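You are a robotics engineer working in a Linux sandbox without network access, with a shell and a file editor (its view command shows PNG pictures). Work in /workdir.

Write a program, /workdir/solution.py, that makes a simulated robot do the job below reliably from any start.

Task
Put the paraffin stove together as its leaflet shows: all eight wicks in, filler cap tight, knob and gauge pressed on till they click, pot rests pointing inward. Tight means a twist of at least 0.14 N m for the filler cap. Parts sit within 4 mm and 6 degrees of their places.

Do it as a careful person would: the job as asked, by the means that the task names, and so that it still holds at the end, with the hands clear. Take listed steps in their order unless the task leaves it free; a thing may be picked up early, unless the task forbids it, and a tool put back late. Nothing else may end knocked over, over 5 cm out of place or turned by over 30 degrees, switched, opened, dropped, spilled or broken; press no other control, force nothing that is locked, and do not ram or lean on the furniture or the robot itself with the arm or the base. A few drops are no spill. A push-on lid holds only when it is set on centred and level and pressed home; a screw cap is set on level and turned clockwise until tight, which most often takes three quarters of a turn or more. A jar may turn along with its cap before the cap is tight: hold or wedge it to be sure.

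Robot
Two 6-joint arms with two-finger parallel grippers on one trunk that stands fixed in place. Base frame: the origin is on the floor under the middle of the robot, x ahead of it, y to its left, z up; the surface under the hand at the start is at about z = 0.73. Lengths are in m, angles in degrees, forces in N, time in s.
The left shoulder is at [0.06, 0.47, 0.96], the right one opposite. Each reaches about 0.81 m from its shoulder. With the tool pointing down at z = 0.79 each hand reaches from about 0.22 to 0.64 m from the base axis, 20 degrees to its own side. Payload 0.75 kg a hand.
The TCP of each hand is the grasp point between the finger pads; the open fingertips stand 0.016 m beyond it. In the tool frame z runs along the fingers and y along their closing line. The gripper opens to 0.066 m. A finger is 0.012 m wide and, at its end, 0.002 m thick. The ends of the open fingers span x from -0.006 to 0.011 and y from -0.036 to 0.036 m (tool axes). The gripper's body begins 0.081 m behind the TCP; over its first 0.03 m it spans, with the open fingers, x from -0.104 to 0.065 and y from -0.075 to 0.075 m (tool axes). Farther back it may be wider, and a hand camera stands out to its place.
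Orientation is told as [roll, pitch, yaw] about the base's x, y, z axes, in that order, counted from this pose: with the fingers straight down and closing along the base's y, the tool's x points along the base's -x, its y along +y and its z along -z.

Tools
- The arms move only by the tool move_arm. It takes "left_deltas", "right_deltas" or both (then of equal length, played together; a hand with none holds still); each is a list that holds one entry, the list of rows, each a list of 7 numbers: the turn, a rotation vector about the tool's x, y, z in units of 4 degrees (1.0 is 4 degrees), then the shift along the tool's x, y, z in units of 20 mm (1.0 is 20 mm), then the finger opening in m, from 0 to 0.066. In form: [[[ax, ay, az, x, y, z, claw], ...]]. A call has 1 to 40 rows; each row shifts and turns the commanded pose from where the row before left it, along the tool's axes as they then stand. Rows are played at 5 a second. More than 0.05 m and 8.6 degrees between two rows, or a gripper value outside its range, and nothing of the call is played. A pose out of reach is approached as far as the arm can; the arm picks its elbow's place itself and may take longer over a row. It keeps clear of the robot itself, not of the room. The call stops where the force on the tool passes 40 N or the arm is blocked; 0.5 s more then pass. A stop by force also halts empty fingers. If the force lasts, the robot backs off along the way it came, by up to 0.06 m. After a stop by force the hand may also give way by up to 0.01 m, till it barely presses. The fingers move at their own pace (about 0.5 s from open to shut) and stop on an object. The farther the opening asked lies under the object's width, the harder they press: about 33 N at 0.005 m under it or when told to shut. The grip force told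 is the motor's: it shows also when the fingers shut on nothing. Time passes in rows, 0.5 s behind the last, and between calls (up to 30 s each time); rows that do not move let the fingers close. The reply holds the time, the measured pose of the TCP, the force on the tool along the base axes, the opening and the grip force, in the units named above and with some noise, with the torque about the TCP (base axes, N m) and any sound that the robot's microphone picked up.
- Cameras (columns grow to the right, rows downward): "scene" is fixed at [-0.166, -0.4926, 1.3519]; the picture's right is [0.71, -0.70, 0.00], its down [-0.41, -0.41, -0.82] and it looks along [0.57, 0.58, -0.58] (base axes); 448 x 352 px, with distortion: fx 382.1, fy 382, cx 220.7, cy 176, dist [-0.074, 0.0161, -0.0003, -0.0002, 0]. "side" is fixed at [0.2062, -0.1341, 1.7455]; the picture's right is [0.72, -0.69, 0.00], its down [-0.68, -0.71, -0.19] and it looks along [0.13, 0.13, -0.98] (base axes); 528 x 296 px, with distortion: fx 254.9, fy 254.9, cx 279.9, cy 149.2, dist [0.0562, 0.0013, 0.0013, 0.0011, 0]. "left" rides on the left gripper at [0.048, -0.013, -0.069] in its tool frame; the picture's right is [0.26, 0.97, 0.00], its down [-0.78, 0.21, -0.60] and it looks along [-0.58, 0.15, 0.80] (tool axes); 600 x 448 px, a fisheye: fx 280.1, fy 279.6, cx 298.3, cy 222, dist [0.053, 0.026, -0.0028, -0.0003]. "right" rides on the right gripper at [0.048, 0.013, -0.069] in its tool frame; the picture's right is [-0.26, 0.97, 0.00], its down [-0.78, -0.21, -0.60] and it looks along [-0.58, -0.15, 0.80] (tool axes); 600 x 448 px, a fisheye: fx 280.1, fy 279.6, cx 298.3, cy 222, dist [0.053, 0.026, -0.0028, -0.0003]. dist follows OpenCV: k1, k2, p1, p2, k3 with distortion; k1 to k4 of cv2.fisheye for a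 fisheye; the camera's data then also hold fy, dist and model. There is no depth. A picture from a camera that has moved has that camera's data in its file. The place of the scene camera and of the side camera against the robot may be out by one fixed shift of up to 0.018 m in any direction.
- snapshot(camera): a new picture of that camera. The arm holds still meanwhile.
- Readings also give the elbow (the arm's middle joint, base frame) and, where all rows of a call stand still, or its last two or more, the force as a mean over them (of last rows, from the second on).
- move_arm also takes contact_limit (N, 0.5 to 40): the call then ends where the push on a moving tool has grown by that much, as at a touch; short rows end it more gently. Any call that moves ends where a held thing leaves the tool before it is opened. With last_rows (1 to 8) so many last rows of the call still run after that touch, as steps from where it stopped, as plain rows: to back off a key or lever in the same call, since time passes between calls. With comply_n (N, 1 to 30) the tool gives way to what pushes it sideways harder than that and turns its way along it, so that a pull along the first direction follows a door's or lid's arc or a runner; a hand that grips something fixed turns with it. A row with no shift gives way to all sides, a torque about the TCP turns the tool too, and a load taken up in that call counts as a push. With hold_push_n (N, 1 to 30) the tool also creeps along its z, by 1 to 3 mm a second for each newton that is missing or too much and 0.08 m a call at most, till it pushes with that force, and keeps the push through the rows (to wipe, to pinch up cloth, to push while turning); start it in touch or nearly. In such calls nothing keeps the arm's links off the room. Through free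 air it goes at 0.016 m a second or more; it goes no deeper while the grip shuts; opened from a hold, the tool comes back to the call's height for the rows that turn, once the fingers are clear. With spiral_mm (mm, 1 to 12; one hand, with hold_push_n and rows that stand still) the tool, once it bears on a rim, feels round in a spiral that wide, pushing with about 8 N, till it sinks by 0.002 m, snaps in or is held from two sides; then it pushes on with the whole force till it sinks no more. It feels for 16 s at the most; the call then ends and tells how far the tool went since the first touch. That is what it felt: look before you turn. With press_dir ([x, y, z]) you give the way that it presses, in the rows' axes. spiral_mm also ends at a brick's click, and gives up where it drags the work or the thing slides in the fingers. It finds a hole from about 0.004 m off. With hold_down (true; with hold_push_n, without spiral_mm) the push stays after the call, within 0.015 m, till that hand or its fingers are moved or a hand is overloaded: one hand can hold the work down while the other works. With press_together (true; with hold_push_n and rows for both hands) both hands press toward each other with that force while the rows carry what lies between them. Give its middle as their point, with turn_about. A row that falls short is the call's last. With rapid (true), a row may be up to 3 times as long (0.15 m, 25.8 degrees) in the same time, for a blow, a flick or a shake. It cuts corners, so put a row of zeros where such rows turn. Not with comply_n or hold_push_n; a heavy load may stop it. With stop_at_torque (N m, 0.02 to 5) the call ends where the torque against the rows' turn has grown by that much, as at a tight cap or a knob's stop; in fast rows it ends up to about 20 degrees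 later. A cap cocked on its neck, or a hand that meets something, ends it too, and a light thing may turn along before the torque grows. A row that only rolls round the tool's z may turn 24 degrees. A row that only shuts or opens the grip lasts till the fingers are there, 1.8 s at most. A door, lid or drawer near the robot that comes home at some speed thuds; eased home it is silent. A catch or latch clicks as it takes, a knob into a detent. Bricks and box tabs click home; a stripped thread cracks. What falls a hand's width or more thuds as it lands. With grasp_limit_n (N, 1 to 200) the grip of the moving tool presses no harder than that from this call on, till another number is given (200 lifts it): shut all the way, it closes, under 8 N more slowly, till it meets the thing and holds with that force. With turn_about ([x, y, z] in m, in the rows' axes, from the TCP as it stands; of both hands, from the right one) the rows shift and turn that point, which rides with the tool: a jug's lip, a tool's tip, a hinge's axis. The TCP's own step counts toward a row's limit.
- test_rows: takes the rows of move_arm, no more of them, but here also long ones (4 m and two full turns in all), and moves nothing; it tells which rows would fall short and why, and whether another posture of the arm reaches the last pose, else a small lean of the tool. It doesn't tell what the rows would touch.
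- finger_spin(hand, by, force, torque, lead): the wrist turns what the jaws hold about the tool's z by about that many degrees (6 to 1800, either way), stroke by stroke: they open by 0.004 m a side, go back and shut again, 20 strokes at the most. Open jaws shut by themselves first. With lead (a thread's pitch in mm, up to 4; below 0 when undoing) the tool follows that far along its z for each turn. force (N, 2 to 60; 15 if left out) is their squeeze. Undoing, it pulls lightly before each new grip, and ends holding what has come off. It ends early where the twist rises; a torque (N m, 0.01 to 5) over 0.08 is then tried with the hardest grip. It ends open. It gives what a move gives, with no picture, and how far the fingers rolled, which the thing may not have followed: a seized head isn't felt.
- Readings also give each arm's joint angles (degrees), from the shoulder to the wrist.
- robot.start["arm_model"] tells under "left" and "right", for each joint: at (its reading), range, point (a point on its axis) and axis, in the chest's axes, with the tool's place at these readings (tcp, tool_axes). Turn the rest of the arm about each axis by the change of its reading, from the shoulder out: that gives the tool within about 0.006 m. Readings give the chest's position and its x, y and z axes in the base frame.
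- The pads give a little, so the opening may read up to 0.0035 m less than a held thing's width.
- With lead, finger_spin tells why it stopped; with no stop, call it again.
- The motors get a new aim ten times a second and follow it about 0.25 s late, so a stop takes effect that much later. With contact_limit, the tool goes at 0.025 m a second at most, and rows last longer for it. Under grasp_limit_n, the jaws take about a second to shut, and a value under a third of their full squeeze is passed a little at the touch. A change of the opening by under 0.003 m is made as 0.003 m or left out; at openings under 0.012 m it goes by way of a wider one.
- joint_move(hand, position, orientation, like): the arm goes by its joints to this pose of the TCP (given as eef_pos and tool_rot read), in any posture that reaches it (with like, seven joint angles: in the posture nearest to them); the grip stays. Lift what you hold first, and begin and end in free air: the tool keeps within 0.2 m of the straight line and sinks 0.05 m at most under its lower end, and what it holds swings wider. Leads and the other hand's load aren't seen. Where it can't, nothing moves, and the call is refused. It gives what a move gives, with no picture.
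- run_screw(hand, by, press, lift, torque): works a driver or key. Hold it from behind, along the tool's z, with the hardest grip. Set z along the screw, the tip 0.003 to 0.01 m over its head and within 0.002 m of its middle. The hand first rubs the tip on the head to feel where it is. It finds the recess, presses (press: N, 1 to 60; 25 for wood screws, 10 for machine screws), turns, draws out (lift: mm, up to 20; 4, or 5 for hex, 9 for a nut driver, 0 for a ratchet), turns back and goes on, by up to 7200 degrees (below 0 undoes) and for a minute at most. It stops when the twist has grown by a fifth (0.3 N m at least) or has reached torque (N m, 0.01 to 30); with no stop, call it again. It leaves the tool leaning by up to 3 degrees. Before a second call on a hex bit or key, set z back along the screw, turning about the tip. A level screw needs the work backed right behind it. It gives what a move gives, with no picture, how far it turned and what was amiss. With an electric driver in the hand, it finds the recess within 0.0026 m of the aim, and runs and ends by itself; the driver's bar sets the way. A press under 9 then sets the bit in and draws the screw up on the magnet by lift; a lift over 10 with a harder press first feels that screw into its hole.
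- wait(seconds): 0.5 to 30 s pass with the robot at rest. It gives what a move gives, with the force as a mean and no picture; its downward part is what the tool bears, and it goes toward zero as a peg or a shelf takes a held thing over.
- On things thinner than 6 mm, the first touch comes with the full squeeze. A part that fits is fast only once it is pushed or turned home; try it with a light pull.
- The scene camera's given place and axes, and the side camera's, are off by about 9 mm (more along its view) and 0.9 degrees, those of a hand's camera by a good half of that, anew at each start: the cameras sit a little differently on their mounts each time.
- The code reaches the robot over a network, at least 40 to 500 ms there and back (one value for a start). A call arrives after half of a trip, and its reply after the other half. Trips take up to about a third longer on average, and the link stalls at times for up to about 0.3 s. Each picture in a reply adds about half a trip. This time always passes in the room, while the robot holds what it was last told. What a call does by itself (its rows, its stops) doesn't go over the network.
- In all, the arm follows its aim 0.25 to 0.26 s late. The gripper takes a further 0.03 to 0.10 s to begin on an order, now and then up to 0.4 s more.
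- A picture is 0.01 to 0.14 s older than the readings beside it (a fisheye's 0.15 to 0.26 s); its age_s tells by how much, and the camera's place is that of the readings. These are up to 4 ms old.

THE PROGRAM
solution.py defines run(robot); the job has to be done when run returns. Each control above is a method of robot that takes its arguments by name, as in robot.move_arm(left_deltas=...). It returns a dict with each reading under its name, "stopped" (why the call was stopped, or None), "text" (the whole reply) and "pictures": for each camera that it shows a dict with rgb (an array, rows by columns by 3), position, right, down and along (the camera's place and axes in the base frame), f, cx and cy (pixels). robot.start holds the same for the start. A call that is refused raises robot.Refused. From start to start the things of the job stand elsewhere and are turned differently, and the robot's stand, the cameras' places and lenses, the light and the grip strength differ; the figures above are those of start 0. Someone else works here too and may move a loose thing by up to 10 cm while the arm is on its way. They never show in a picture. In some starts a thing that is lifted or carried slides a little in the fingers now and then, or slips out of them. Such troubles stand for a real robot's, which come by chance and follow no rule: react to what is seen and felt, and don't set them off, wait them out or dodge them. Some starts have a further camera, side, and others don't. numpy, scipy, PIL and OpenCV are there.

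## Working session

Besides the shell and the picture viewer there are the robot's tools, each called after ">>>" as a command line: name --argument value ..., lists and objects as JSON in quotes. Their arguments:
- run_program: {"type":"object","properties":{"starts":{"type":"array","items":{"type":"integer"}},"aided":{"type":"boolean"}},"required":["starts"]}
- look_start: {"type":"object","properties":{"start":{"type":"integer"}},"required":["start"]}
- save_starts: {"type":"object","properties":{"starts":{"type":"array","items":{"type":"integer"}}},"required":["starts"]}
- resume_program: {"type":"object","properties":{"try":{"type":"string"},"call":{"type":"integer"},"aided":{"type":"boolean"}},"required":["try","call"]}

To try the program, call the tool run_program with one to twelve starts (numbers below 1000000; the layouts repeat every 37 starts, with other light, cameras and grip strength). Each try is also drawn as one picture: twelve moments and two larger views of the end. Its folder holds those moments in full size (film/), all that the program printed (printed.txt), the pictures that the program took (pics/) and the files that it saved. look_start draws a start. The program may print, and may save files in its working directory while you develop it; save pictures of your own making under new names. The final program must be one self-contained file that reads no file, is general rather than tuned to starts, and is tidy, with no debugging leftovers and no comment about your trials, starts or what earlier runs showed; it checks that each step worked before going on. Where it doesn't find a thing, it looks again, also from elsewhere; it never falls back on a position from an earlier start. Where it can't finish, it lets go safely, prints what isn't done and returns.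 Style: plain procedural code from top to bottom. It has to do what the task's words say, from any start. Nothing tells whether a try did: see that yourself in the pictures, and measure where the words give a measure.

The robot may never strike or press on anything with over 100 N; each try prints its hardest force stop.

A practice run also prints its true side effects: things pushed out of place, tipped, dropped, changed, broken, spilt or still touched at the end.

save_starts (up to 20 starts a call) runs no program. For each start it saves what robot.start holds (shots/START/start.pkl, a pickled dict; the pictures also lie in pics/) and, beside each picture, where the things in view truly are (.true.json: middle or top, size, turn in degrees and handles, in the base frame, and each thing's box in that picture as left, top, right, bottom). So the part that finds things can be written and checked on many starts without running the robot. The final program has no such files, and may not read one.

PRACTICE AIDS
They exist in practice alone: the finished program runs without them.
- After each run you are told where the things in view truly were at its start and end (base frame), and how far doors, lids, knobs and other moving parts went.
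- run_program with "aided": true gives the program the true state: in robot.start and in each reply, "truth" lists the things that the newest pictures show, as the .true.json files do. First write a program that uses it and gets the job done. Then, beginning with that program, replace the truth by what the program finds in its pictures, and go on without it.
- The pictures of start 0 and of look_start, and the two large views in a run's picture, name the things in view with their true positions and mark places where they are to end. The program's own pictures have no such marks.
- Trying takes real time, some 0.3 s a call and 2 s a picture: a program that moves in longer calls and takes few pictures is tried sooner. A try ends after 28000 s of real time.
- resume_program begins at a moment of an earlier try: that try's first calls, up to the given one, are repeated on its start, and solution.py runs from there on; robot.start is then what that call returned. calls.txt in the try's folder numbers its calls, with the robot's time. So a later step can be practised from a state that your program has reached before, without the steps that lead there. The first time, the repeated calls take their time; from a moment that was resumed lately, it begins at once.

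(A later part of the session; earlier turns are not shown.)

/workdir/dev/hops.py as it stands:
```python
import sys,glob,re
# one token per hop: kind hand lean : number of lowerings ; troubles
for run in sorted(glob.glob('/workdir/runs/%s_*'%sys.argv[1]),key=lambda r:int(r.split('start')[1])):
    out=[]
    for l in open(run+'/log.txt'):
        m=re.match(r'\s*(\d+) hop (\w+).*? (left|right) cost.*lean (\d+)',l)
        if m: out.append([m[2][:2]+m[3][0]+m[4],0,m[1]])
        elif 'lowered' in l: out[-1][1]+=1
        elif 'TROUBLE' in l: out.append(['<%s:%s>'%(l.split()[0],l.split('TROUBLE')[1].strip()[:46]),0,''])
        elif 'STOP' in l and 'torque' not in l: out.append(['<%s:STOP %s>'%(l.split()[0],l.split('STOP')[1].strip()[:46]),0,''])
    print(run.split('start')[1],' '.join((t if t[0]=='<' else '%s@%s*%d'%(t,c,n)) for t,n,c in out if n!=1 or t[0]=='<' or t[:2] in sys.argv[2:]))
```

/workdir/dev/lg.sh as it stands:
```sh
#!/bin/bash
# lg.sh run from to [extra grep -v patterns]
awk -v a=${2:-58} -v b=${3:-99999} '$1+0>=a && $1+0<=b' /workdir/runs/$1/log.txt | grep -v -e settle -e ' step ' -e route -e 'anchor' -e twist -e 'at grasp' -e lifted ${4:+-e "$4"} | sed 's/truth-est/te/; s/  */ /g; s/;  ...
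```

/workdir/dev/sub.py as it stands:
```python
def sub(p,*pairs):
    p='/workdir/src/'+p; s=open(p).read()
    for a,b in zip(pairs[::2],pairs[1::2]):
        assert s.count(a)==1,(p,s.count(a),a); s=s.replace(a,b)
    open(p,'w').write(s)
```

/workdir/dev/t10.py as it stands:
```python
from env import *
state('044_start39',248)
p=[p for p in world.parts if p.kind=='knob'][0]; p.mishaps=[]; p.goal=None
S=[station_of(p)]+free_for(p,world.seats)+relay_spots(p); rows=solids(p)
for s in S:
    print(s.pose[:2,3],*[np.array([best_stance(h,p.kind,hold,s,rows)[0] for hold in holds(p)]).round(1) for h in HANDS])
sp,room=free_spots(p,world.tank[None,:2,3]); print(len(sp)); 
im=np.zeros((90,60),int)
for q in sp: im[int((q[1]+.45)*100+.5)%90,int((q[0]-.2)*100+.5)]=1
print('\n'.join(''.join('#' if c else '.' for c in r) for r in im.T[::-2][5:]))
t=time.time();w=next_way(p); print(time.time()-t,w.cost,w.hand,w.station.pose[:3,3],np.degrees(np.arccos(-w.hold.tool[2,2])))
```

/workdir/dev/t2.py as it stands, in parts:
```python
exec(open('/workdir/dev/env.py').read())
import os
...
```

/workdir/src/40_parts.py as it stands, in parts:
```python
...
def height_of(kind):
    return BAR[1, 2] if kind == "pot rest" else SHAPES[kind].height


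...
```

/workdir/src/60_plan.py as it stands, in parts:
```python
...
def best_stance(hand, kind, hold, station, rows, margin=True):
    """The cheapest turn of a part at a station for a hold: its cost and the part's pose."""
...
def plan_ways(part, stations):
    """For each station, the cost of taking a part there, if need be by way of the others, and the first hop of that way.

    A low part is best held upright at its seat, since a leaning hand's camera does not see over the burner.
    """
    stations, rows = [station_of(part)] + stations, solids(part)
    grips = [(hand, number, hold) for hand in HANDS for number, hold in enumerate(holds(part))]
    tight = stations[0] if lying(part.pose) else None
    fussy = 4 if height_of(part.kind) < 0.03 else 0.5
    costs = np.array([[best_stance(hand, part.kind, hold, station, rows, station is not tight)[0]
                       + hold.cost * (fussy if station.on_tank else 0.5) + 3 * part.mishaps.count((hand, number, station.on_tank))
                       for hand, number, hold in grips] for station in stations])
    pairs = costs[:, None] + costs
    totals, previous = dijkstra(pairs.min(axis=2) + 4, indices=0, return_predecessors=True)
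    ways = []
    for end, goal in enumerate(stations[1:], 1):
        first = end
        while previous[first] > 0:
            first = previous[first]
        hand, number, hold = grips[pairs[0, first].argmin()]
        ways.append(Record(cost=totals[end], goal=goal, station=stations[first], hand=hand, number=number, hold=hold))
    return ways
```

```bash
cd /workdir/dev; cat > /tmp/e1.py <<'EOF'
import sys; sys.path.insert(0,'/workdir/dev')
from sub import sub
sub('60_plan.py','''    fussy = 4 if height_of(part.kind) < 0.03 else 0.5
    costs = np.array([[best_stance(hand, part.kind, hold, station, rows, station is not tight)[0]
                       + hold.cost * (fussy if station.on_tank else 0.5) + 3 * part.mishaps.count((hand, number, station.on_tank))
''','''    low = part.kind in ("cap", "gauge", "knob")
    costs = np.array([[best_stance(hand, part.kind, hold, station, rows, station is not tight)[0] + hold.cost / 2
                       + (low and station.on_tank) * hold.cost ** 3 + 3 * part.mishaps.count((hand, number, station.on_tank))
''')
EOF
python3 /tmp/e1.py; python3 t10.py | tail -1;  python3 t2.py 2 13 16 10 20 | sed 's/ wi:[lr][0-9.]*\/[0-9]*\b/ w/g'; cp main_all.py main.py; cat main.py; cat ../solution.py
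```

```text
1.571115255355835 19.501542301470376 right [ 0.59 -0.12  0.73] 50.0
2 [0.56 0.06] ca:l5/10 ga:l4/0 Pl8 fl:l4/0 Pl0 Pl0 ca:l5/10 ga:l4/0 kn:r20/50> kn:r6/19 w w w w w w w w in:l4/10 ou:l4/0 he:l4/0 fl:l5/10 po:r9/19> po:l4/0 po:r9/52 po:r6/29 po:r10/52 -> [0.39 0.03] (12s)
13 [0.51 0.04] ca:l4/0 kn:l4/10 Pl0 Pl0 ca:l4/0 ga:l17/40 kn:l4/0 w w w w w w w w in:l4/10 ou:l4/0 he:l4/0 fl:l5/10 po:r9/52 po:r9/10> po:l4/0 po:r5/19 po:r13/52> po:r4/10 -> [0.39 0.03] (13s)
16 [ 0.54 -0.01] in:l4/0 Pr16 fl:l5/0 Pl8 Pl0 Pl0 ca:l4/0 ga:l5/19 kn:r10/29 w w w w w w w w in:l4/0 ou:l4/0 he:l4/0 fl:l5/0 po:r10/52 po:r10/29> po:r11/10> po:l7/19 po:r6/29 po:r7/40 -> [0.38 0.04] (12s)
10 [0.58 0.05] ca:l4/0 kn:r5/10 ga:l4/10 Pl8 Pl0 Pl0 ca:l5/0 ga:l5/19 kn:r9/29 w w w w w w w w in:l4/0 ou:l4/0 he:l4/0 fl:l4/0 po:r9/19> po:l4/0 po:r9/52 po:r7/40 po:r10/52 -> [0.39 0.04] (11s)
20 [0.54 0.05] ca:r4/10 ga:l4/0 Pl8 kn:l5/10 Pl0 Pl0 ca:l9/29 ga:l4/0 kn:l5/10 w w w w w w w w in:l4/0 ou:l4/0 he:l4/0 fl:l4/0 po:r9/10> po:l4/0 po:r8/52 po:r6/29 po:r8/52 -> [0.35 0.05] (11s)
def main(robot): _run(robot)
import sys
sys.path.insert(0,'/workdir/dev')
from harness import run
```

>>> run_program --starts '[76,45,46,47,48,49,50,51,52,53,54,55]' --aided true

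```text
start 76: the program ran to its end; ended at 1984 s after 984 calls; force stops 0; side effects: none; picture: runs/045_start76/film.png
truly, at the start (base frame, m): stove tank middle [0.564, 0.057, 0.78], turned 91.0 degrees; stove wick middle [0.356, -0.105, 0.767], turned -1.0 degrees; stove wick middle [0.392, -0.105, 0.767], turned -1.0 degrees; stove wick middle [0.355, -0.141, 0.767], turned -1.0 degrees; stove wick middle [0.391, -0.141, 0.767], turned -1.0 degrees; stove wick middle [0.355, -0.177, 0.767], turned -1.0 degrees; stove wick middle [0.391, -0.177, 0.767], turned -1.0 degrees; stove wick middle [0.354, -0.213, 0.767], turned -1.0 degrees; stove wick middle [0.39, -0.213, 0.767], turned -1.0 degrees; inner sleeve middle [0.389, 0.293, 0.767], turned -1.0 degrees; outer sleeve middle [0.492, 0.262, 0.764], turned 5.0 degrees; heat shield middle [0.64, 0.242, 0.774], turned 5.0 degrees; flame spreader middle [0.387, 0.192, 0.743], turned 132.0 degrees; pot rest middle [0.522, -0.23, 0.819], turned -88.0 degrees; pot rest middle [0.564, -0.229, 0.819], turned -88.0 degrees; pot rest middle [0.606, -0.227, 0.819], turned -88.0 degrees
truly, at the end (base frame, m): stove tank middle [0.394, 0.048, 0.78], turned 99.0 degrees; stove wick middle [0.361, 0.056, 0.817], turned -19.0 degrees; stove wick middle [0.411, 0.019, 0.817], turned -20.0 degrees; stove wick middle [0.426, 0.039, 0.817], turned -19.0 degrees; stove wick middle [0.376, 0.076, 0.817], turned -62.0 degrees; inner sleeve middle [0.394, 0.048, 0.859], turned -7.0 degrees; outer sleeve middle [0.394, 0.048, 0.856], turned -45.0 degrees; heat shield middle [0.394, 0.047, 0.866], turned -77.0 degrees; flame spreader middle [0.393, 0.048, 0.9], turned 169.0 degrees; pot rest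 middle [0.453, 0.057, 0.859], turned 9.0 degrees; pot rest middle [0.384, 0.107, 0.859], turned 99.0 degrees; pot rest middle [0.334, 0.038, 0.86], turned -171.0 degrees; pot rest middle [0.405, -0.011, 0.86], turned -81.0 degrees; filler cap middle [0.45, 0.126, 0.796], turned 85.0 degrees; wick knob middle [0.472, -0.009, 0.797], turned 95.0 degrees; fuel gauge middle [0.316, 0.104, 0.797], turned -15.0 degrees
The stove is put together.
calls 984 clock 1984.2 cpu 126

start 45: the program ran to its end; ended at 2171 s after 1102 calls; force stops 0; side effects: none; picture: runs/045_start45/film.png
truly, at the start (base frame, m): stove tank middle [0.531, 0.029, 0.78], turned -100.0 degrees; stove wick middle [0.313, -0.094, 0.767], turned 5.0 degrees; stove wick middle [0.348, -0.091, 0.767], turned 5.0 degrees; stove wick middle [0.316, -0.13, 0.767], turned 5.0 degrees; stove wick middle [0.352, -0.127, 0.767], turned 5.0 degrees; stove wick middle [0.319, -0.166, 0.767], turned 5.0 degrees; stove wick middle [0.355, -0.163, 0.767], turned 5.0 degrees; stove wick middle [0.322, -0.202, 0.767], turned 5.0 degrees; stove wick middle [0.358, -0.199, 0.767], turned 5.0 degrees; inner sleeve middle [0.298, 0.284, 0.767], turned -7.0 degrees; outer sleeve middle [0.456, 0.226, 0.764], turned 81.0 degrees; heat shield middle [0.6, 0.232, 0.774], turned 0.0 degrees; flame spreader middle [0.346, 0.206, 0.743], turned -1.0 degrees; pot rest middle [0.485, -0.226, 0.819], turned -73.0 degrees; pot rest middle [0.525, -0.214, 0.819], turned -73.0 degrees; pot rest middle [0.566, -0.202, 0.819], turned -73.0 degrees
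truly, at the end (base frame, m): stove tank middle [0.401, 0.052, 0.78], turned -94.0 degrees; stove wick middle [0.431, 0.036, 0.817], turned 56.0 degrees; stove wick middle [0.371, 0.067, 0.817], turned 70.0 degrees; inner sleeve middle [0.402, 0.051, 0.859], turned -67.0 degrees; outer sleeve middle [0.4, 0.051, 0.856], turned 32.0 degrees; heat shield middle [0.4, 0.053, 0.866], turned -19.0 degrees; flame spreader middle [0.401, 0.051, 0.9], turned -81.0 degrees; pot rest middle [0.461, 0.047, 0.86], turned -4.0 degrees; pot rest middle [0.406, 0.112, 0.859], turned 86.0 degrees; pot rest middle [0.34, 0.057, 0.86], turned 176.0 degrees; pot rest middle [0.397, -0.008, 0.859], turned -94.0 degrees; filler cap middle [0.328, -0.011, 0.796], turned 142.0 degrees; wick knob middle [0.338, 0.125, 0.797], turned 65.0 degrees; fuel gauge middle [0.463, -0.021, 0.797], turned -84.0 degrees; cloves pot middle [0.32, 0.489, 0.758], turned -90.0 degrees; feed worm middle [0.315, -0.425, 0.75], turned -90.0 degrees
The stove is put together.
calls 1102 clock 2171.0 cpu 165

start 46: the program ran to its end; ended at 2422 s after 1195 calls; force stops 0; side effects: none; picture: runs/045_start46/film.png
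truly, at the start (base frame, m): stove tank middle [0.585, -0.1, 0.78], turned -91.0 degrees; stove wick middle [0.402, -0.149, 0.767], turned 1.0 degrees; stove wick middle [0.438, -0.148, 0.767], turned 1.0 degrees; stove wick middle [0.403, -0.185, 0.767], turned 1.0 degrees; stove wick middle [0.439, -0.184, 0.767], turned 1.0 degrees; stove wick middle [0.403, -0.221, 0.767], turned 1.0 degrees; stove wick middle [0.439, -0.22, 0.767], turned 1.0 degrees; stove wick middle [0.404, -0.257, 0.767], turned 1.0 degrees; stove wick middle [0.44, -0.256, 0.767], turned 1.0 degrees; inner sleeve middle [0.37, 0.174, 0.767], turned -5.0 degrees; outer sleeve middle [0.481, 0.124, 0.764], turned 69.0 degrees; heat shield middle [0.633, 0.122, 0.774], turned 21.0 degrees; flame spreader middle [0.367, 0.021, 0.743], turned -103.0 degrees; pot rest middle [0.514, -0.279, 0.819], turned -98.0 degrees; pot rest middle [0.556, -0.284, 0.819], turned -98.0 degrees; pot rest middle [0.597, -0.29, 0.819], turned -98.0 degrees
truly, at the end (base frame, m): stove tank middle [0.396, -0.004, 0.78], turned -101.0 degrees; stove wick middle [0.403, -0.038, 0.817], turned 19.0 degrees; stove wick middle [0.415, 0.024, 0.817], turned -11.0 degrees; inner sleeve middle [0.396, -0.003, 0.859], turned -17.0 degrees; outer sleeve middle [0.396, -0.005, 0.856], turned -33.0 degrees; heat shield middle [0.395, -0.004, 0.866], turned 146.0 degrees; flame spreader middle [0.396, -0.003, 0.9], turned 34.0 degrees; pot rest middle [0.407, 0.055, 0.859], turned 79.0 degrees; pot rest middle [0.456, -0.016, 0.86], turned -11.0 degrees; pot rest middle [0.337, 0.008, 0.86], turned 169.0 degrees; pot rest middle [0.385, -0.064, 0.86], turned -101.0 degrees; filler cap middle [0.316, -0.058, 0.796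], turned -10.0 degrees; wick knob middle [0.343, 0.076, 0.797], turned 146.0 degrees; fuel gauge middle [0.45, -0.084, 0.797], turned -70.0 degrees; cloves pot middle [0.37, 0.389, 0.758], turned -90.0 degrees; pepper pot middle [0.37, 0.451, 0.758], turned -90.0 degrees
The stove is put together.
calls 1195 clock 2422.2 cpu 147

start 47: the program ran to its end; ended at 2447 s after 1359 calls; force stops 0; side effects: none; picture: runs/045_start47/film.png
truly, at the start (base frame, m): stove tank middle [0.584, 0.047, 0.78], turned -98.0 degrees; stove wick middle [0.408, -0.144, 0.767], turned -18.0 degrees; stove wick middle [0.442, -0.155, 0.767], turned -18.0 degrees; stove wick middle [0.397, -0.178, 0.767], turned -18.0 degrees; stove wick middle [0.431, -0.189, 0.767], turned -18.0 degrees; stove wick middle [0.385, -0.212, 0.767], turned -18.0 degrees; stove wick middle [0.42, -0.223, 0.767], turned -18.0 degrees; stove wick middle [0.374, -0.246, 0.767], turned -18.0 degrees; stove wick middle [0.409, -0.258, 0.767], turned -18.0 degrees; inner sleeve middle [0.331, 0.276, 0.767], turned 136.0 degrees; outer sleeve middle [0.446, 0.244, 0.764], turned -50.0 degrees; heat shield middle [0.635, 0.285, 0.774], turned -167.0 degrees; flame spreader middle [0.331, 0.182, 0.743], turned -7.0 degrees; pot rest middle [0.524, -0.211, 0.819], turned -85.0 degrees; pot rest middle [0.565, -0.207, 0.819], turned -85.0 degrees; pot rest middle [0.607, -0.204, 0.819], turned -85.0 degrees
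truly, at the end (base frame, m): stove tank middle [0.392, 0.038, 0.78], turned -85.0 degrees; stove wick middle [0.362, 0.021, 0.817], turned 24.0 degrees; stove wick middle [0.452, -0.131, 0.762], turned -93.0 degrees; stove wick middle [0.36, 0.047, 0.817], turned 42.0 degrees; stove wick middle [0.408, 0.007, 0.817], turned 2.0 degrees; stove wick middle [0.378, 0.068, 0.817], turned 54.0 degrees; stove wick middle [0.424, 0.027, 0.817], turned 34.0 degrees; stove wick middle [0.403, 0.071, 0.817], turned 47.0 degrees; stove wick middle [0.423, 0.053, 0.817], turned 33.0 degrees; inner sleeve middle [0.331, 0.276, 0.767], turned 136.0 degrees; outer sleeve middle [0.446, 0.244, 0.764], turned -50.0 degrees; heat shield middle [0.635, 0.285, 0.774], turned -167.0 degrees; flame spreader middle [0.331, 0.182, 0.743], turned -7.0 degrees; pot rest middle [0.524, -0.211, 0.819], turned -85.0 degrees; pot rest middle [0.565, -0.207, 0.819], turned -85.0 degrees; pot rest middle [0.607, -0.204, 0.819], turned -85.0 degrees
Gave up: no hand can take the wick to its place.
Not fitted: inner sleeve, outer sleeve, heat shield, flame spreader, wick, pot rest, pot rest, pot rest, pot rest.
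calls 1359 clock 2447.4 cpu 109

start 48: the program ran to its end; ended at 1969 s after 963 calls; force stops 0; side effects: none; picture: runs/045_start48/film.png
truly, at the start (base frame, m): stove tank middle [0.568, 0.052, 0.78], turned -91.0 degrees; stove wick middle [0.379, -0.057, 0.767], turned 3.0 degrees; stove wick middle [0.415, -0.055, 0.767], turned 3.0 degrees; stove wick middle [0.381, -0.093, 0.767], turned 3.0 degrees; stove wick middle [0.417, -0.091, 0.767], turned 3.0 degrees; stove wick middle [0.382, -0.129, 0.767], turned 3.0 degrees; stove wick middle [0.418, -0.127, 0.767], turned 3.0 degrees; stove wick middle [0.384, -0.165, 0.767], turned 3.0 degrees; stove wick middle [0.42, -0.163, 0.767], turned 3.0 degrees; inner sleeve middle [0.321, 0.31, 0.767], turned 40.0 degrees; outer sleeve middle [0.435, 0.24, 0.764], turned 3.0 degrees; heat shield middle [0.606, 0.274, 0.774], turned -20.0 degrees; flame spreader middle [0.32, 0.17, 0.743], turned 3.0 degrees; pot rest middle [0.479, -0.128, 0.819], turned -94.0 degrees; pot rest middle [0.521, -0.131, 0.819], turned -94.0 degrees; pot rest middle [0.563, -0.133, 0.819], turned -94.0 degrees
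truly, at the end (base frame, m): stove tank middle [0.387, 0.09, 0.78], turned -85.0 degrees; inner sleeve middle [0.387, 0.091, 0.859], turned 30.0 degrees; outer sleeve middle [0.386, 0.091, 0.856], turned -21.0 degrees; heat shield middle [0.387, 0.091, 0.866], turned -75.0 degrees; flame spreader middle [0.607, 0.614, 0.743], turned 142.0 degrees; pot rest middle [0.479, -0.128, 0.819], turned -94.0 degrees; pot rest middle [0.521, -0.131, 0.819], turned -94.0 degrees; pot rest middle [0.563, -0.133, 0.819], turned -94.0 degrees; pot rest middle [0.605, -0.136, 0.819], turned -94.0 degrees; filler cap middle [0.326, 0.016, 0.796], turned 48.0 degrees; wick knob middle [0.313, 0.152, 0.797], turned -91.0 degrees; fuel gauge middle [0.461, 0.029, 0.797], turned 112.0 degrees; feed worm middle [0.365, -0.375, 0.75], turned -90.0 degrees; cloves pot middle [0.37, 0.539, 0.758], turned -90.0 degrees; mill bridge middle [0.35, -0.525, 0.736], turned -90.0 degrees; grinding burr middle [0.365, -0.285, 0.737], turned -90.0 degrees
Gave up: the flame spreader is not where it was.
Not fitted: flame spreader, pot rest, pot rest, pot rest, pot rest.
calls 963 clock 1968.9 cpu 124

start 49: the program ran to its end; ended at 2029 s after 1032 calls; force stops 0; side effects: none; picture: runs/045_start49/film.png
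truly, at the start (base frame, m): stove tank middle [0.511, 0.116, 0.78], turned 178.0 degrees; stove wick middle [0.368, -0.043, 0.767], turned -17.0 degrees; stove wick middle [0.402, -0.054, 0.767], turned -17.0 degrees; stove wick middle [0.357, -0.077, 0.767], turned -17.0 degrees; stove wick middle [0.392, -0.088, 0.767], turned -17.0 degrees; stove wick middle [0.347, -0.112, 0.767], turned -17.0 degrees; stove wick middle [0.381, -0.122, 0.767], turned -17.0 degrees; stove wick middle [0.336, -0.146, 0.767], turned -17.0 degrees; stove wick middle [0.37, -0.157, 0.767], turned -17.0 degrees; inner sleeve middle [0.29, 0.37, 0.767], turned -86.0 degrees; outer sleeve middle [0.419, 0.313, 0.764], turned 109.0 degrees; heat shield middle [0.584, 0.334, 0.774], turned 53.0 degrees; flame spreader middle [0.311, 0.196, 0.743], turned 11.0 degrees; pot rest middle [0.492, -0.071, 0.819], turned -99.0 degrees; pot rest middle [0.534, -0.078, 0.819], turned -99.0 degrees; pot rest middle [0.575, -0.085, 0.819], turned -99.0 degrees
truly, at the end (base frame, m): stove tank middle [0.351, 0.104, 0.78], turned -174.0 degrees; stove wick middle [0.384, 0.095, 0.817], turned -46.0 degrees; stove wick middle [0.335, 0.133, 0.817], turned 31.0 degrees; inner sleeve middle [0.351, 0.104, 0.859], turned -107.0 degrees; outer sleeve middle [0.35, 0.104, 0.856], turned 99.0 degrees; heat shield middle [0.351, 0.104, 0.866], turned 30.0 degrees; flame spreader middle [0.351, 0.104, 0.9], turned 5.0 degrees; pot rest middle [0.346, 0.164, 0.859], turned 96.0 degrees; pot rest middle [0.412, 0.11, 0.86], turned 6.0 degrees; pot rest middle [0.291, 0.098, 0.86], turned -174.0 degrees; pot rest middle [0.357, 0.043, 0.86], turned -85.0 degrees; filler cap middle [0.277, 0.165,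 0.796], turned -29.0 degrees; wick knob middle [0.413, 0.178, 0.797], turned 106.0 degrees; fuel gauge middle [0.29, 0.03, 0.797], turned -168.0 degrees; feed worm middle [0.315, -0.325, 0.75], turned -90.0 degrees; mill bridge middle [0.3, -0.475, 0.736], turned -90.0 degrees
The stove is put together.
calls 1032 clock 2029.0 cpu 135

start 50: the program ran to its end; ended at 1935 s after 989 calls; force stops 0; side effects: none; picture: runs/045_start50/film.png
truly, at the start (base frame, m): stove tank middle [0.507, 0.043, 0.78], turned 180.0 degrees; stove wick middle [0.303, -0.141, 0.767], turned 18.0 degrees; stove wick middle [0.337, -0.13, 0.767], turned 18.0 degrees; stove wick middle [0.314, -0.175, 0.767], turned 18.0 degrees; stove wick middle [0.348, -0.164, 0.767], turned 18.0 degrees; stove wick middle [0.325, -0.209, 0.767], turned 18.0 degrees; stove wick middle [0.359, -0.198, 0.767], turned 18.0 degrees; stove wick middle [0.336, -0.244, 0.767], turned 18.0 degrees; stove wick middle [0.37, -0.233, 0.767], turned 18.0 degrees; inner sleeve middle [0.331, 0.282, 0.767], turned 14.0 degrees; outer sleeve middle [0.43, 0.255, 0.764], turned 0.0 degrees; heat shield middle [0.573, 0.247, 0.774], turned 117.0 degrees; flame spreader middle [0.329, 0.2, 0.743], turned -81.0 degrees; pot rest middle [0.487, -0.153, 0.819], turned -99.0 degrees; pot rest middle [0.528, -0.16, 0.819], turned -99.0 degrees; pot rest middle [0.57, -0.166, 0.819], turned -99.0 degrees
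truly, at the end (base frame, m): stove tank middle [0.393, 0.042, 0.78], turned -175.0 degrees; stove wick middle [0.364, 0.026, 0.817], turned 47.0 degrees; stove wick middle [0.404, 0.075, 0.817], turned -27.0 degrees; inner sleeve middle [0.393, 0.042, 0.859], turned 48.0 degrees; outer sleeve middle [0.392, 0.043, 0.856], turned 20.0 degrees; heat shield middle [0.392, 0.043, 0.866], turned 61.0 degrees; flame spreader middle [0.393, 0.043, 0.9], turned -31.0 degrees; pot rest middle [0.388, 0.103, 0.86], turned 95.0 degrees; pot rest middle [0.453, 0.047, 0.859], turned 5.0 degrees; pot rest middle [0.333, 0.036, 0.86], turned -178.0 degrees; pot rest middle [0.399, -0.017, 0.859], turned -85.0 degrees; filler cap middle [0.32, 0.105, 0.796], turned -60.0 degrees; wick knob middle [0.455, 0.116, 0.797], turned -95.0 degrees; fuel gauge middle [0.331, -0.031, 0.797], turned -156.0 degrees; feed worm middle [0.315, -0.425, 0.75], turned -90.0 degrees; cloves pot middle [0.32, 0.489, 0.758], turned -90.0 degrees
The stove is put together.
calls 989 clock 1935.0 cpu 119

start 51: the program ran to its end; ended at 2077 s after 1030 calls; force stops 0; side effects: none; picture: runs/045_start51/film.png
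truly, at the start (base frame, m): stove tank middle [0.533, 0.116, 0.78], turned -100.0 degrees; stove wick middle [0.328, -0.021, 0.767], turned 3.0 degrees; stove wick middle [0.363, -0.019, 0.767], turned 3.0 degrees; stove wick middle [0.33, -0.057, 0.767], turned 3.0 degrees; stove wick middle [0.365, -0.055, 0.767], turned 3.0 degrees; stove wick middle [0.332, -0.093, 0.767], turned 3.0 degrees; stove wick middle [0.367, -0.091, 0.767], turned 3.0 degrees; stove wick middle [0.334, -0.129, 0.767], turned 3.0 degrees; stove wick middle [0.369, -0.127, 0.767], turned 3.0 degrees; inner sleeve middle [0.309, 0.346, 0.767], turned 98.0 degrees; outer sleeve middle [0.437, 0.334, 0.764], turned 83.0 degrees; heat shield middle [0.579, 0.327, 0.774], turned 11.0 degrees; flame spreader middle [0.317, 0.156, 0.743], turned -76.0 degrees; pot rest middle [0.456, -0.087, 0.819], turned -96.0 degrees; pot rest middle [0.498, -0.091, 0.819], turned -96.0 degrees; pot rest middle [0.54, -0.096, 0.819], turned -96.0 degrees
truly, at the end (base frame, m): stove tank middle [0.349, 0.129, 0.78], turned -92.0 degrees; stove wick middle [0.36, 0.098, 0.817], turned 14.0 degrees; stove wick middle [0.363, 0.16, 0.817], turned 28.0 degrees; inner sleeve middle [0.349, 0.129, 0.859], turned 80.0 degrees; outer sleeve middle [0.348, 0.13, 0.856], turned 80.0 degrees; heat shield middle [0.349, 0.13, 0.866], turned -21.0 degrees; flame spreader middle [0.348, 0.129, 0.9], turned -79.0 degrees; pot rest middle [0.351, 0.189, 0.859], turned 88.0 degrees; pot rest middle [0.288, 0.131, 0.86], turned 178.0 degrees; pot rest middle [0.409, 0.127, 0.859], turned -2.0 degrees; pot rest middle [0.346, 0.068, 0.86], turned -92.0 degrees; filler cap middle [0.278, 0.064, 0.796], turned 60.0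 degrees; wick knob middle [0.284, 0.2, 0.797], turned -60.0 degrees; fuel gauge middle [0.414, 0.058, 0.797], turned -180.0 degrees; feed worm middle [0.315, -0.325, 0.75], turned -90.0 degrees; mill bridge middle [0.3, -0.475, 0.736], turned -90.0 degrees
The stove is put together.
calls 1030 clock 2076.6 cpu 145

start 52: the program ran to its end; ended at 2537 s after 1271 calls; force stops 0; side effects: none; picture: runs/045_start52/film.png
truly, at the start (base frame, m): stove tank middle [0.605, 0.085, 0.78], turned -90.0 degrees; stove wick middle [0.437, -0.101, 0.767], turned -8.0 degrees; stove wick middle [0.473, -0.106, 0.767], turned -8.0 degrees; stove wick middle [0.432, -0.136, 0.767], turned -8.0 degrees; stove wick middle [0.468, -0.142, 0.767], turned -8.0 degrees; stove wick middle [0.427, -0.172, 0.767], turned -8.0 degrees; stove wick middle [0.462, -0.177, 0.767], turned -8.0 degrees; stove wick middle [0.422, -0.208, 0.767], turned -8.0 degrees; stove wick middle [0.457, -0.213, 0.767], turned -8.0 degrees; inner sleeve middle [0.397, 0.303, 0.767], turned 17.0 degrees; outer sleeve middle [0.489, 0.304, 0.764], turned 90.0 degrees; heat shield middle [0.742, 0.376, 0.774], turned -53.0 degrees; flame spreader middle [0.408, 0.097, 0.743], turned -73.0 degrees; pot rest middle [0.536, -0.096, 0.819], turned -84.0 degrees; pot rest middle [0.577, -0.092, 0.819], turned -84.0 degrees; pot rest middle [0.619, -0.088, 0.819], turned -84.0 degrees
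truly, at the end (base frame, m): stove tank middle [0.441, 0.091, 0.78], turned -81.0 degrees; stove wick middle [0.469, 0.108, 0.817], turned -30.0 degrees; stove wick middle [0.475, 0.082, 0.817], turned -34.0 degrees; stove wick middle [0.449, 0.124, 0.817], turned -37.0 degrees; inner sleeve middle [0.44, 0.09, 0.859], turned -43.0 degrees; outer sleeve middle [0.441, 0.091, 0.856], turned 98.0 degrees; heat shield middle [0.441, 0.092, 0.866], turned -120.0 degrees; flame spreader middle [0.44, 0.091, 0.9], turned -128.0 degrees; pot rest middle [0.5, 0.099, 0.859], turned 9.0 degrees; pot rest middle [0.432, 0.151, 0.86], turned 99.0 degrees; pot rest middle [0.382, 0.081, 0.859], turned -171.0 degrees; pot rest middle [0.701, -0.078, 0.763], turned -77.0 degrees; filler cap middle [0.384, 0.013, 0.796], turned -63.0 degrees; wick knob middle [0.364, 0.148, 0.797], turned 91.0 degrees; fuel gauge middle [0.518, 0.034, 0.797], turned -154.0 degrees; feed worm middle [0.415, -0.375, 0.75], turned -90.0 degrees
Gave up: no hand can take the pot rest to its place.
Not fitted: pot rest.
calls 1271 clock 2537.0 cpu 528

start 53: the program ran to its end; ended at 2205 s after 1022 calls; force stops 0; side effects: none; picture: runs/045_start53/film.png
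truly, at the start (base frame, m): stove tank middle [0.537, 0.0, 0.78], turned -83.0 degrees; stove wick middle [0.291, -0.09, 0.767], turned -2.0 degrees; stove wick middle [0.327, -0.092, 0.767], turned -2.0 degrees; stove wick middle [0.29, -0.126, 0.767], turned -2.0 degrees; stove wick middle [0.326, -0.128, 0.767], turned -2.0 degrees; stove wick middle [0.289, -0.162, 0.767], turned -2.0 degrees; stove wick middle [0.325, -0.164, 0.767], turned -2.0 degrees; stove wick middle [0.288, -0.198, 0.767], turned -2.0 degrees; stove wick middle [0.323, -0.2, 0.767], turned -2.0 degrees; inner sleeve middle [0.314, 0.035, 0.767], turned 0.0 degrees; outer sleeve middle [0.423, 0.331, 0.764], turned 126.0 degrees; heat shield middle [0.631, 0.325, 0.774], turned 97.0 degrees; flame spreader middle [0.341, 0.184, 0.743], turned 9.0 degrees; pot rest middle [0.471, -0.219, 0.819], turned -80.0 degrees; pot rest middle [0.513, -0.212, 0.819], turned -80.0 degrees; pot rest middle [0.554, -0.205, 0.819], turned -80.0 degrees
truly, at the end (base frame, m): stove tank middle [0.374, 0.061, 0.78], turned -82.0 degrees; stove wick middle [0.391, 0.031, 0.817], turned 36.0 degrees; stove wick middle [0.382, 0.093, 0.817], turned 55.0 degrees; inner sleeve middle [0.374, 0.061, 0.859], turned 11.0 degrees; outer sleeve middle [0.373, 0.06, 0.856], turned 134.0 degrees; heat shield middle [0.374, 0.06, 0.866], turned 75.0 degrees; flame spreader middle [0.374, 0.06, 0.9], turned 2.0 degrees; pot rest middle [0.434, 0.069, 0.86], turned 8.0 degrees; pot rest middle [0.365, 0.121, 0.86], turned 99.0 degrees; pot rest middle [0.314, 0.051, 0.86], turned -174.0 degrees; pot rest middle [0.383, 0.001, 0.859], turned -82.0 degrees; filler cap middle [0.316, -0.016, 0.796], turned 99.0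 degrees; wick knob middle [0.297, 0.118, 0.797], turned -38.0 degrees; fuel gauge middle [0.451, 0.003, 0.797], turned 156.0 degrees; cloves pot middle [0.32, 0.489, 0.758], turned -90.0 degrees; feed worm middle [0.315, -0.425, 0.75], turned -90.0 degrees
The stove is put together.
calls 1022 clock 2204.8 cpu 127

start 54: the program ran to its end; ended at 2388 s after 1024 calls; force stops 0; side effects: none; picture: runs/045_start54/film.png
truly, at the start (base frame, m): stove tank middle [0.464, 0.076, 0.78], turned 87.0 degrees; stove wick middle [0.398, -0.101, 0.767], turned -16.0 degrees; stove wick middle [0.433, -0.11, 0.767], turned -16.0 degrees; stove wick middle [0.388, -0.135, 0.767], turned -16.0 degrees; stove wick middle [0.423, -0.145, 0.767], turned -16.0 degrees; stove wick middle [0.379, -0.17, 0.767], turned -16.0 degrees; stove wick middle [0.413, -0.18, 0.767], turned -16.0 degrees; stove wick middle [0.369, -0.205, 0.767], turned -16.0 degrees; stove wick middle [0.404, -0.214, 0.767], turned -16.0 degrees; inner sleeve middle [0.262, 0.328, 0.767], turned -1.0 degrees; outer sleeve middle [0.412, 0.379, 0.764], turned -133.0 degrees; heat shield middle [0.611, 0.297, 0.774], turned 169.0 degrees; flame spreader middle [0.311, 0.245, 0.743], turned -13.0 degrees; pot rest middle [0.505, -0.133, 0.819], turned -75.0 degrees; pot rest middle [0.546, -0.121, 0.819], turned -75.0 degrees; pot rest middle [0.586, -0.11, 0.819], turned -75.0 degrees
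truly, at the end (base frame, m): stove tank middle [0.339, 0.053, 0.78], turned 95.0 degrees; stove wick middle [0.306, 0.063, 0.817], turned -12.0 degrees; stove wick middle [0.354, 0.023, 0.817], turned 6.0 degrees; stove wick middle [0.323, 0.084, 0.817], turned 51.0 degrees; stove wick middle [0.371, 0.043, 0.817], turned 34.0 degrees; inner sleeve middle [0.338, 0.053, 0.859], turned -27.0 degrees; outer sleeve middle [0.338, 0.053, 0.856], turned -172.0 degrees; heat shield middle [0.339, 0.053, 0.866], turned 159.0 degrees; flame spreader middle [0.339, 0.054, 0.9], turned -23.0 degrees; pot rest middle [0.399, 0.059, 0.859], turned 5.0 degrees; pot rest middle [0.333, 0.114, 0.86], turned 96.0 degrees; pot rest middle [0.279, 0.047, 0.86], turned -175.0 degrees; pot rest middle [0.345, -0.007, 0.86], turned -85.0 degrees; filler cap middle [0.4, 0.127, 0.796], turned -63.0 degrees; wick knob middle [0.413, -0.008, 0.797], turned -71.0 degrees; fuel gauge middle [0.265, 0.115, 0.797], turned -107.0 degrees
The stove is put together.
calls 1024 clock 2388.0 cpu 126

start 55: the program ran to its end; ended at 2432 s after 1077 calls; force stops 0; side effects: none; picture: runs/045_start55/film.png
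truly, at the start (base frame, m): stove tank middle [0.588, 0.062, 0.78], turned 93.0 degrees; stove wick middle [0.404, -0.05, 0.767], turned -11.0 degrees; stove wick middle [0.44, -0.056, 0.767], turned -11.0 degrees; stove wick middle [0.397, -0.085, 0.767], turned -11.0 degrees; stove wick middle [0.433, -0.092, 0.767], turned -11.0 degrees; stove wick middle [0.391, -0.12, 0.767], turned -11.0 degrees; stove wick middle [0.426, -0.127, 0.767], turned -11.0 degrees; stove wick middle [0.384, -0.156, 0.767], turned -11.0 degrees; stove wick middle [0.419, -0.162, 0.767], turned -11.0 degrees; inner sleeve middle [0.327, 0.134, 0.767], turned 20.0 degrees; outer sleeve middle [0.496, 0.249, 0.764], turned -7.0 degrees; heat shield middle [0.661, 0.266, 0.774], turned 27.0 degrees; flame spreader middle [0.372, 0.264, 0.743], turned -8.0 degrees; pot rest middle [0.574, -0.163, 0.819], turned -81.0 degrees; pot rest middle [0.615, -0.156, 0.819], turned -81.0 degrees; pot rest middle [0.657, -0.15, 0.819], turned -81.0 degrees
truly, at the end (base frame, m): stove tank middle [0.394, 0.102, 0.78], turned 98.0 degrees; stove wick middle [0.377, 0.131, 0.817], turned 38.0 degrees; stove wick middle [0.426, 0.093, 0.817], turned -53.0 degrees; inner sleeve middle [0.394, 0.102, 0.859], turned 14.0 degrees; outer sleeve middle [0.394, 0.101, 0.856], turned -29.0 degrees; heat shield middle [0.393, 0.102, 0.866], turned 51.0 degrees; flame spreader middle [0.394, 0.101, 0.9], turned -29.0 degrees; pot rest middle [0.453, 0.111, 0.859], turned 8.0 degrees; pot rest middle [0.385, 0.161, 0.859], turned 98.0 degrees; pot rest middle [0.334, 0.094, 0.86], turned -172.0 degrees; pot rest middle [0.403, 0.042, 0.86], turned -82.0 degrees; filler cap middle [0.451, 0.179, 0.796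], turned 63.0 degrees; wick knob middle [0.471, 0.044, 0.797], turned -95.0 degrees; fuel gauge middle [0.317, 0.159, 0.797], turned 140.0 degrees; feed worm middle [0.365, -0.375, 0.75], turned -90.0 degrees; cloves pot middle [0.37, 0.539, 0.758], turned -90.0 degrees
The stove is put together.
calls 1077 clock 2432.0 cpu 131
```

```bash
cd /workdir; python3 dev/hops.py 045; dev/lg.sh 045_start48 57 125 | grep -v "part wick\|part pot" | head -40; dev/lg.sh 045_start48 600 1000 | grep -v "part wick\|part pot" | tail -60 | head -40
```

```text
45 <179:STOP stopped in row 7 (left h> por10@658*2 pol30@751*0 <765:STOP stopped in row 8 (left hand): the held thing l> <766:the left arm was stopped: stopped in row 8 (le>
46 <133:the left arm does not reach along its way> <172:the left arm does not reach along its way> <334:STOP stopped in row 5 (right> oul10@745*0 <747:the outer sleeve is not where it was> oul10@781*0 <784:the outer sleeve is not where it was>
47 <209:STOP stopped in row 4 (right> gal20@217*2 wir20@336*4 wir10@581*0 <590:the right hand does not get at the wick's plac> <851:the wick does not go in> <861:the right arm does not reach along its way> <1302:no hand can take the wick to its place> <1350:no hand can take the wick to its place>
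48 <231:STOP stopped in row 7 (left h> wir40@313*2 fll0@730*0 <737:STOP stopped in row 16 (left hand): the held thing > <738:the left arm was stopped: stopped in row 16 (l> fll20@770*0 <784:STOP stopped in row 15 (left hand): the held thing > <785:the left arm was stopped: stopped in row 15 (l> fll10@833*0 <840:the flame spreader is not where it was> fll20@890*0 <897:the flame spreader is not where it was> fll30@947*0 <954:the flame spreader is not where it was>
49 <202:STOP stopped in row 6 (left h> por50@839*3 por52@902*6
50 <183:STOP stopped in row 6 (left h> por20@820*3
51 <206:STOP stopped in row 7 (left h>
52 <57:not in sight: flame spreader> <246:STOP stopped in row 7 (left h> inl0@602*0 <609:STOP stopped in row 7 (left hand): the held thing l> <610:the left arm was stopped: stopped in row 7 (le> por52@1068*0 <1081:STOP stopped in row 10 (right hand): the held thing> <1082:the right arm was stopped: stopped in row 10 (> <1116:no hand can take the pot rest to its place> <1164:no hand can take the pot rest to its place> <1212:no hand can take the pot rest to its place> <1262:no hand can take the pot rest to its place>
53 <103:the tank is not where it was> <230:STOP stopped in row 8 (left h> wir30@340*2
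54 <162:STOP stopped in row 10 (left>
55 <222:STOP stopped in row 8 (left h> knl10@263*2
76 <202:STOP stopped in row 10 (left> gal0@210*0 <212:the gauge is not where it was> knr30@295*2
 57 calibration [1.6 0.9 1.6 1.9 1.5 2.3 1.3 2.2 2.1 1. 1.9 1.8 1.7 1.4 1. 1.4 1.4 1. ] (array([-0.621308 , -0.21430229, 0.45757123, 1.62835397, -0.23
 57 racks [0.66, 0.65]
 57 haul [0.568 0.053 0.568 0.093 0.388 0.082]
 57 hop outer sleeve left cost 4.0 [ 0. -0.043 0.061] lean 0 from [0.433 0.241] to [0.451 0.305] goal [0.451 0.305]
 59 part outer sleeve 0.85/116 [ 0. 0. -0. 1. 0.3 -0.2] te [ 1.3 -1. 0.2] tilt 0
 62 width 0.0020
 66 load outer sleeve 0.95/97 [ 0.1 -0.3 -1.1 1.3 -0.5 0.6] te [ 0.9 -1.7 -0.8] tilt 1
 69 lowered in 1 [-1.1 0.5 0.2] mouth 0.0 [-1.3 0.9 2.2]
 72 part outer sleeve 0.84/115 [-0. 0. -0. -0.784 0.451 -0.34 ] te [ 1.4 -0.9 0.3] tilt 0
 72 haul [0.568 0.053 0.568 0.093 0.388 0.082]
 72 hop flame spreader left cost 4.1 [0. 0. 0.019] lean 0 from [0.32 0.17] to [0.371 0.405] goal [0.371 0.405]
 74 part flame spreader 1.00/36 [-0. -0. 0. -0.5 1.5 -0.1] te [ 0.5 -1.5 0.1] tilt 0
 77 width 0.0124
 81 load flame spreader 1.00/25 [ 0.042 -0.572 -0.003 0.315 0.025 -0.21 ] te [ 1.4 -1.4 0.4] tilt 0
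 84 lowered in 1 [ 0.068 -0.422 -0.015] mouth 0.0 [ 0.4 -1.1 2.3]
 87 part flame spreader 1.00/37 [ 0. -0. 0. 0.115 0.123 -0.076] te [ 1.9 -1.2 0.1] tilt 0
 87 haul [0.568 0.053 0.568 0.093 0.388 0.082]
 87 hop cap left cost 4.0 [0. 0. 0.009] lean 0 from [0.389 0.109] to [0.531 0.385] goal [0.531 0.385]
 89 part cap 0.97/35 [ 0. -0. -0. 1.5 1.2 -0. ] 
 92 width 0.0316
 96 load cap 1.00/25 [-0.1 -1.3 0. 0.4 0.2 0.6] 
 99 lowered in 1 [ 0.654 -0.557 0.814] mouth 0.0 [-5.6 1.9 1.4]
 102 part cap 0.84/31 [-0. -0. -0. 1.1 -0.3 -0. ] 
 102 haul [0.568 0.053 0.568 0.093 0.388 0.082]
 102 hop knob left cost 4.0 [0. 0. 0.011] lean 0 from [0.333 0.033] to [0.461 0.435] goal [0.461 0.435]
 104 part knob 0.89/33 [ 0. -0. 0. 0.212 0.289 -0.033] 
 108 width 0.0268
 112 load knob 1.00/24 [-1.4 -2.7 -0.2 0.5 0. -0.4] 
 115 lowered in 1 [ 1.5 -0.3 0.4] mouth 0.0 [-4.2 1. 1.9]
 118 part knob 0.97/35 [-0. -0. 0. 1.9 -1.3 -0. ] 
 118 haul [0.568 0.053 0.568 0.093 0.388 0.082]
 118 pull left [0.568 0.053] [0. 0.04] [-0.084 0. 0.067] lean 16
 120 tank 0.70/103 [-0.29 0.175 0.155 0.262]
 124 pulled [-6.5 35.6 1.3] [ 8.1 -9.6 -0.4] 0.0168
 636 tank 0.73/440 [-0.202 0.02 -0.04 -0.296]
 659 lowered in 21 [-0.1 0.1 9.4] mouth 44.0 [-1.7 3.1 6.2]
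 662 tank 0.79/119 [ 0.07 -0.359 -0.303 0.026]
 662 seat wick 0.85/22 [-0.1 0.2 -0. -0.4 0. -2.1] te [ 0.4 -1. 2.1] tilt 0
 662 hop inner sleeve left cost 4.0 [0. 0. 0.058] lean 0 from [0.322 0.31 ] to [0.387 0.092] goal [0.387 0.092]
 664 part inner sleeve 0.74/89 [-0. 0. -0. -1.8 1.2 -0.2] te [ 1.3 -0.7 0.2] tilt 0
 667 width 0.0498
 671 load inner sleeve 0.71/67 [ 0.225 -0.744 0.002 0.937 0.159 -0.294] te [-0.198 -0.761 0.773] tilt 0
 671 tank 0.91/88 [-0.041 0.31 0.184 0.417]
 681 lowered in 8 [-0.314 0.351 0.589] mouth 7.7 [-0.4 -0.2 1.1]
 684 tank 0.78/148 [-0.012 0.181 0.295 0.208]
 684 seat inner sleeve 0.74/67 [-0.2 -0.3 0. -0.2 -0.1 -2. ] te [ 0.2 -0.7 1.7] tilt 0
 684 hop outer sleeve left cost 4.3 [0. 0.043 0.061] lean 0 from [0.451 0.306] to [0.387 0.091] goal [0.387 0.091]
 686 part outer sleeve 0.75/106 [-0. -0.001 0. 0.165 -0.096 -0.149] te [ 1.4 -0.8 0.5] tilt 0
 689 width 0.0020
 693 load outer sleeve 0.78/94 [ 0.1 -0.2 2.9 2.6 0.1 -0.6] te [-0.1 -1.1 0.5] tilt 1
 693 tank 0.72/141 [-0.191 -0.109 -0.468 0.27 ]
 706 lowered in 11 [-0.549 0.109 0.532] mouth 7.7 [0.1 0.7 1.2]
 709 tank 0.74/133 [ 0.371 -0.28 0.409 0.384]
 709 seat outer sleeve 0.88/84 [ 0.3 -0.5 -0. -0.3 -0.5 -1.2] te [-0.144 -0.739 0.904] tilt 0
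 709 hop heat shield left cost 4.0 [0. 0.059 0.076] lean 0 from [0.605 0.277] to [0.387 0.092] goal [0.387 0.092]
 711 part heat shield 0.97/150 [ 0. 0. -0. 0.7 -1.1 -0.5] te [ 0.8 -1.4 0.5] tilt 0
 714 width 0.0020
 718 load heat shield 0.86/88 [ 0.4 -0. 4.3 4.7 0.7 -0.4] te [-0.231 -0.884 0.652] tilt 1
 718 tank 0.71/208 [-0.213 0.346 -0.571 0.13 ]
 727 lowered in 7 [-0.169 0.476 0.424] mouth 6.7 [-0.2 0. 0.7]
 730 tank 0.60/144 [ 0.268 -0.251 0.024 -0.152]
 730 seat heat shield 0.85/87 [-0.148 0.041 0. 0.114 0.242 -0.69 ] te [ 0.169 -0.83 0.39 ] tilt 0
 730 hop flame spreader left cost 4.1 [0. 0. 0.019] lean 0 from [0.371 0.405] to [0.386 0.092] goal [0.386 0.092]
 732 part flame spreader 0.97/36 [ 0. -0. 0. -0.07 -0.418 -0.08 ] te [ 2. -0.8 0.2] tilt 0
 735 width 0.0124
 737 !! heard: thud  16 (left hand): the held thing left the tool
 738 TROUBLE the left arm was stopped: stopped in row 16 (left hand): the held thing left the tool
 770 tank 0.61/973 [-0.337 -0.048 0.244 0.288]
 770 again: flame spreader None
 770 again: flame spreader [ 15. -178.8]
 770 hop flame spreader left cost 6.0 [0. 0. 0.019] lean 20 from [0.386 0.226] to [0.387 0.092] goal [0.387 0.092]
 777 part flame spreader 0.98/115 [-0.647 -0.851 -0. -0.259 -0.208 -0.654] te [ 1.5 -0.9 0.7] tilt 0
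 779 part flame spreader 0.92/143 [-0.11 -0.423 0. 0.331 -0.045 -0.612] te [ 1.2 -0.9 1.3] tilt 0
 782 width 0.0124
```

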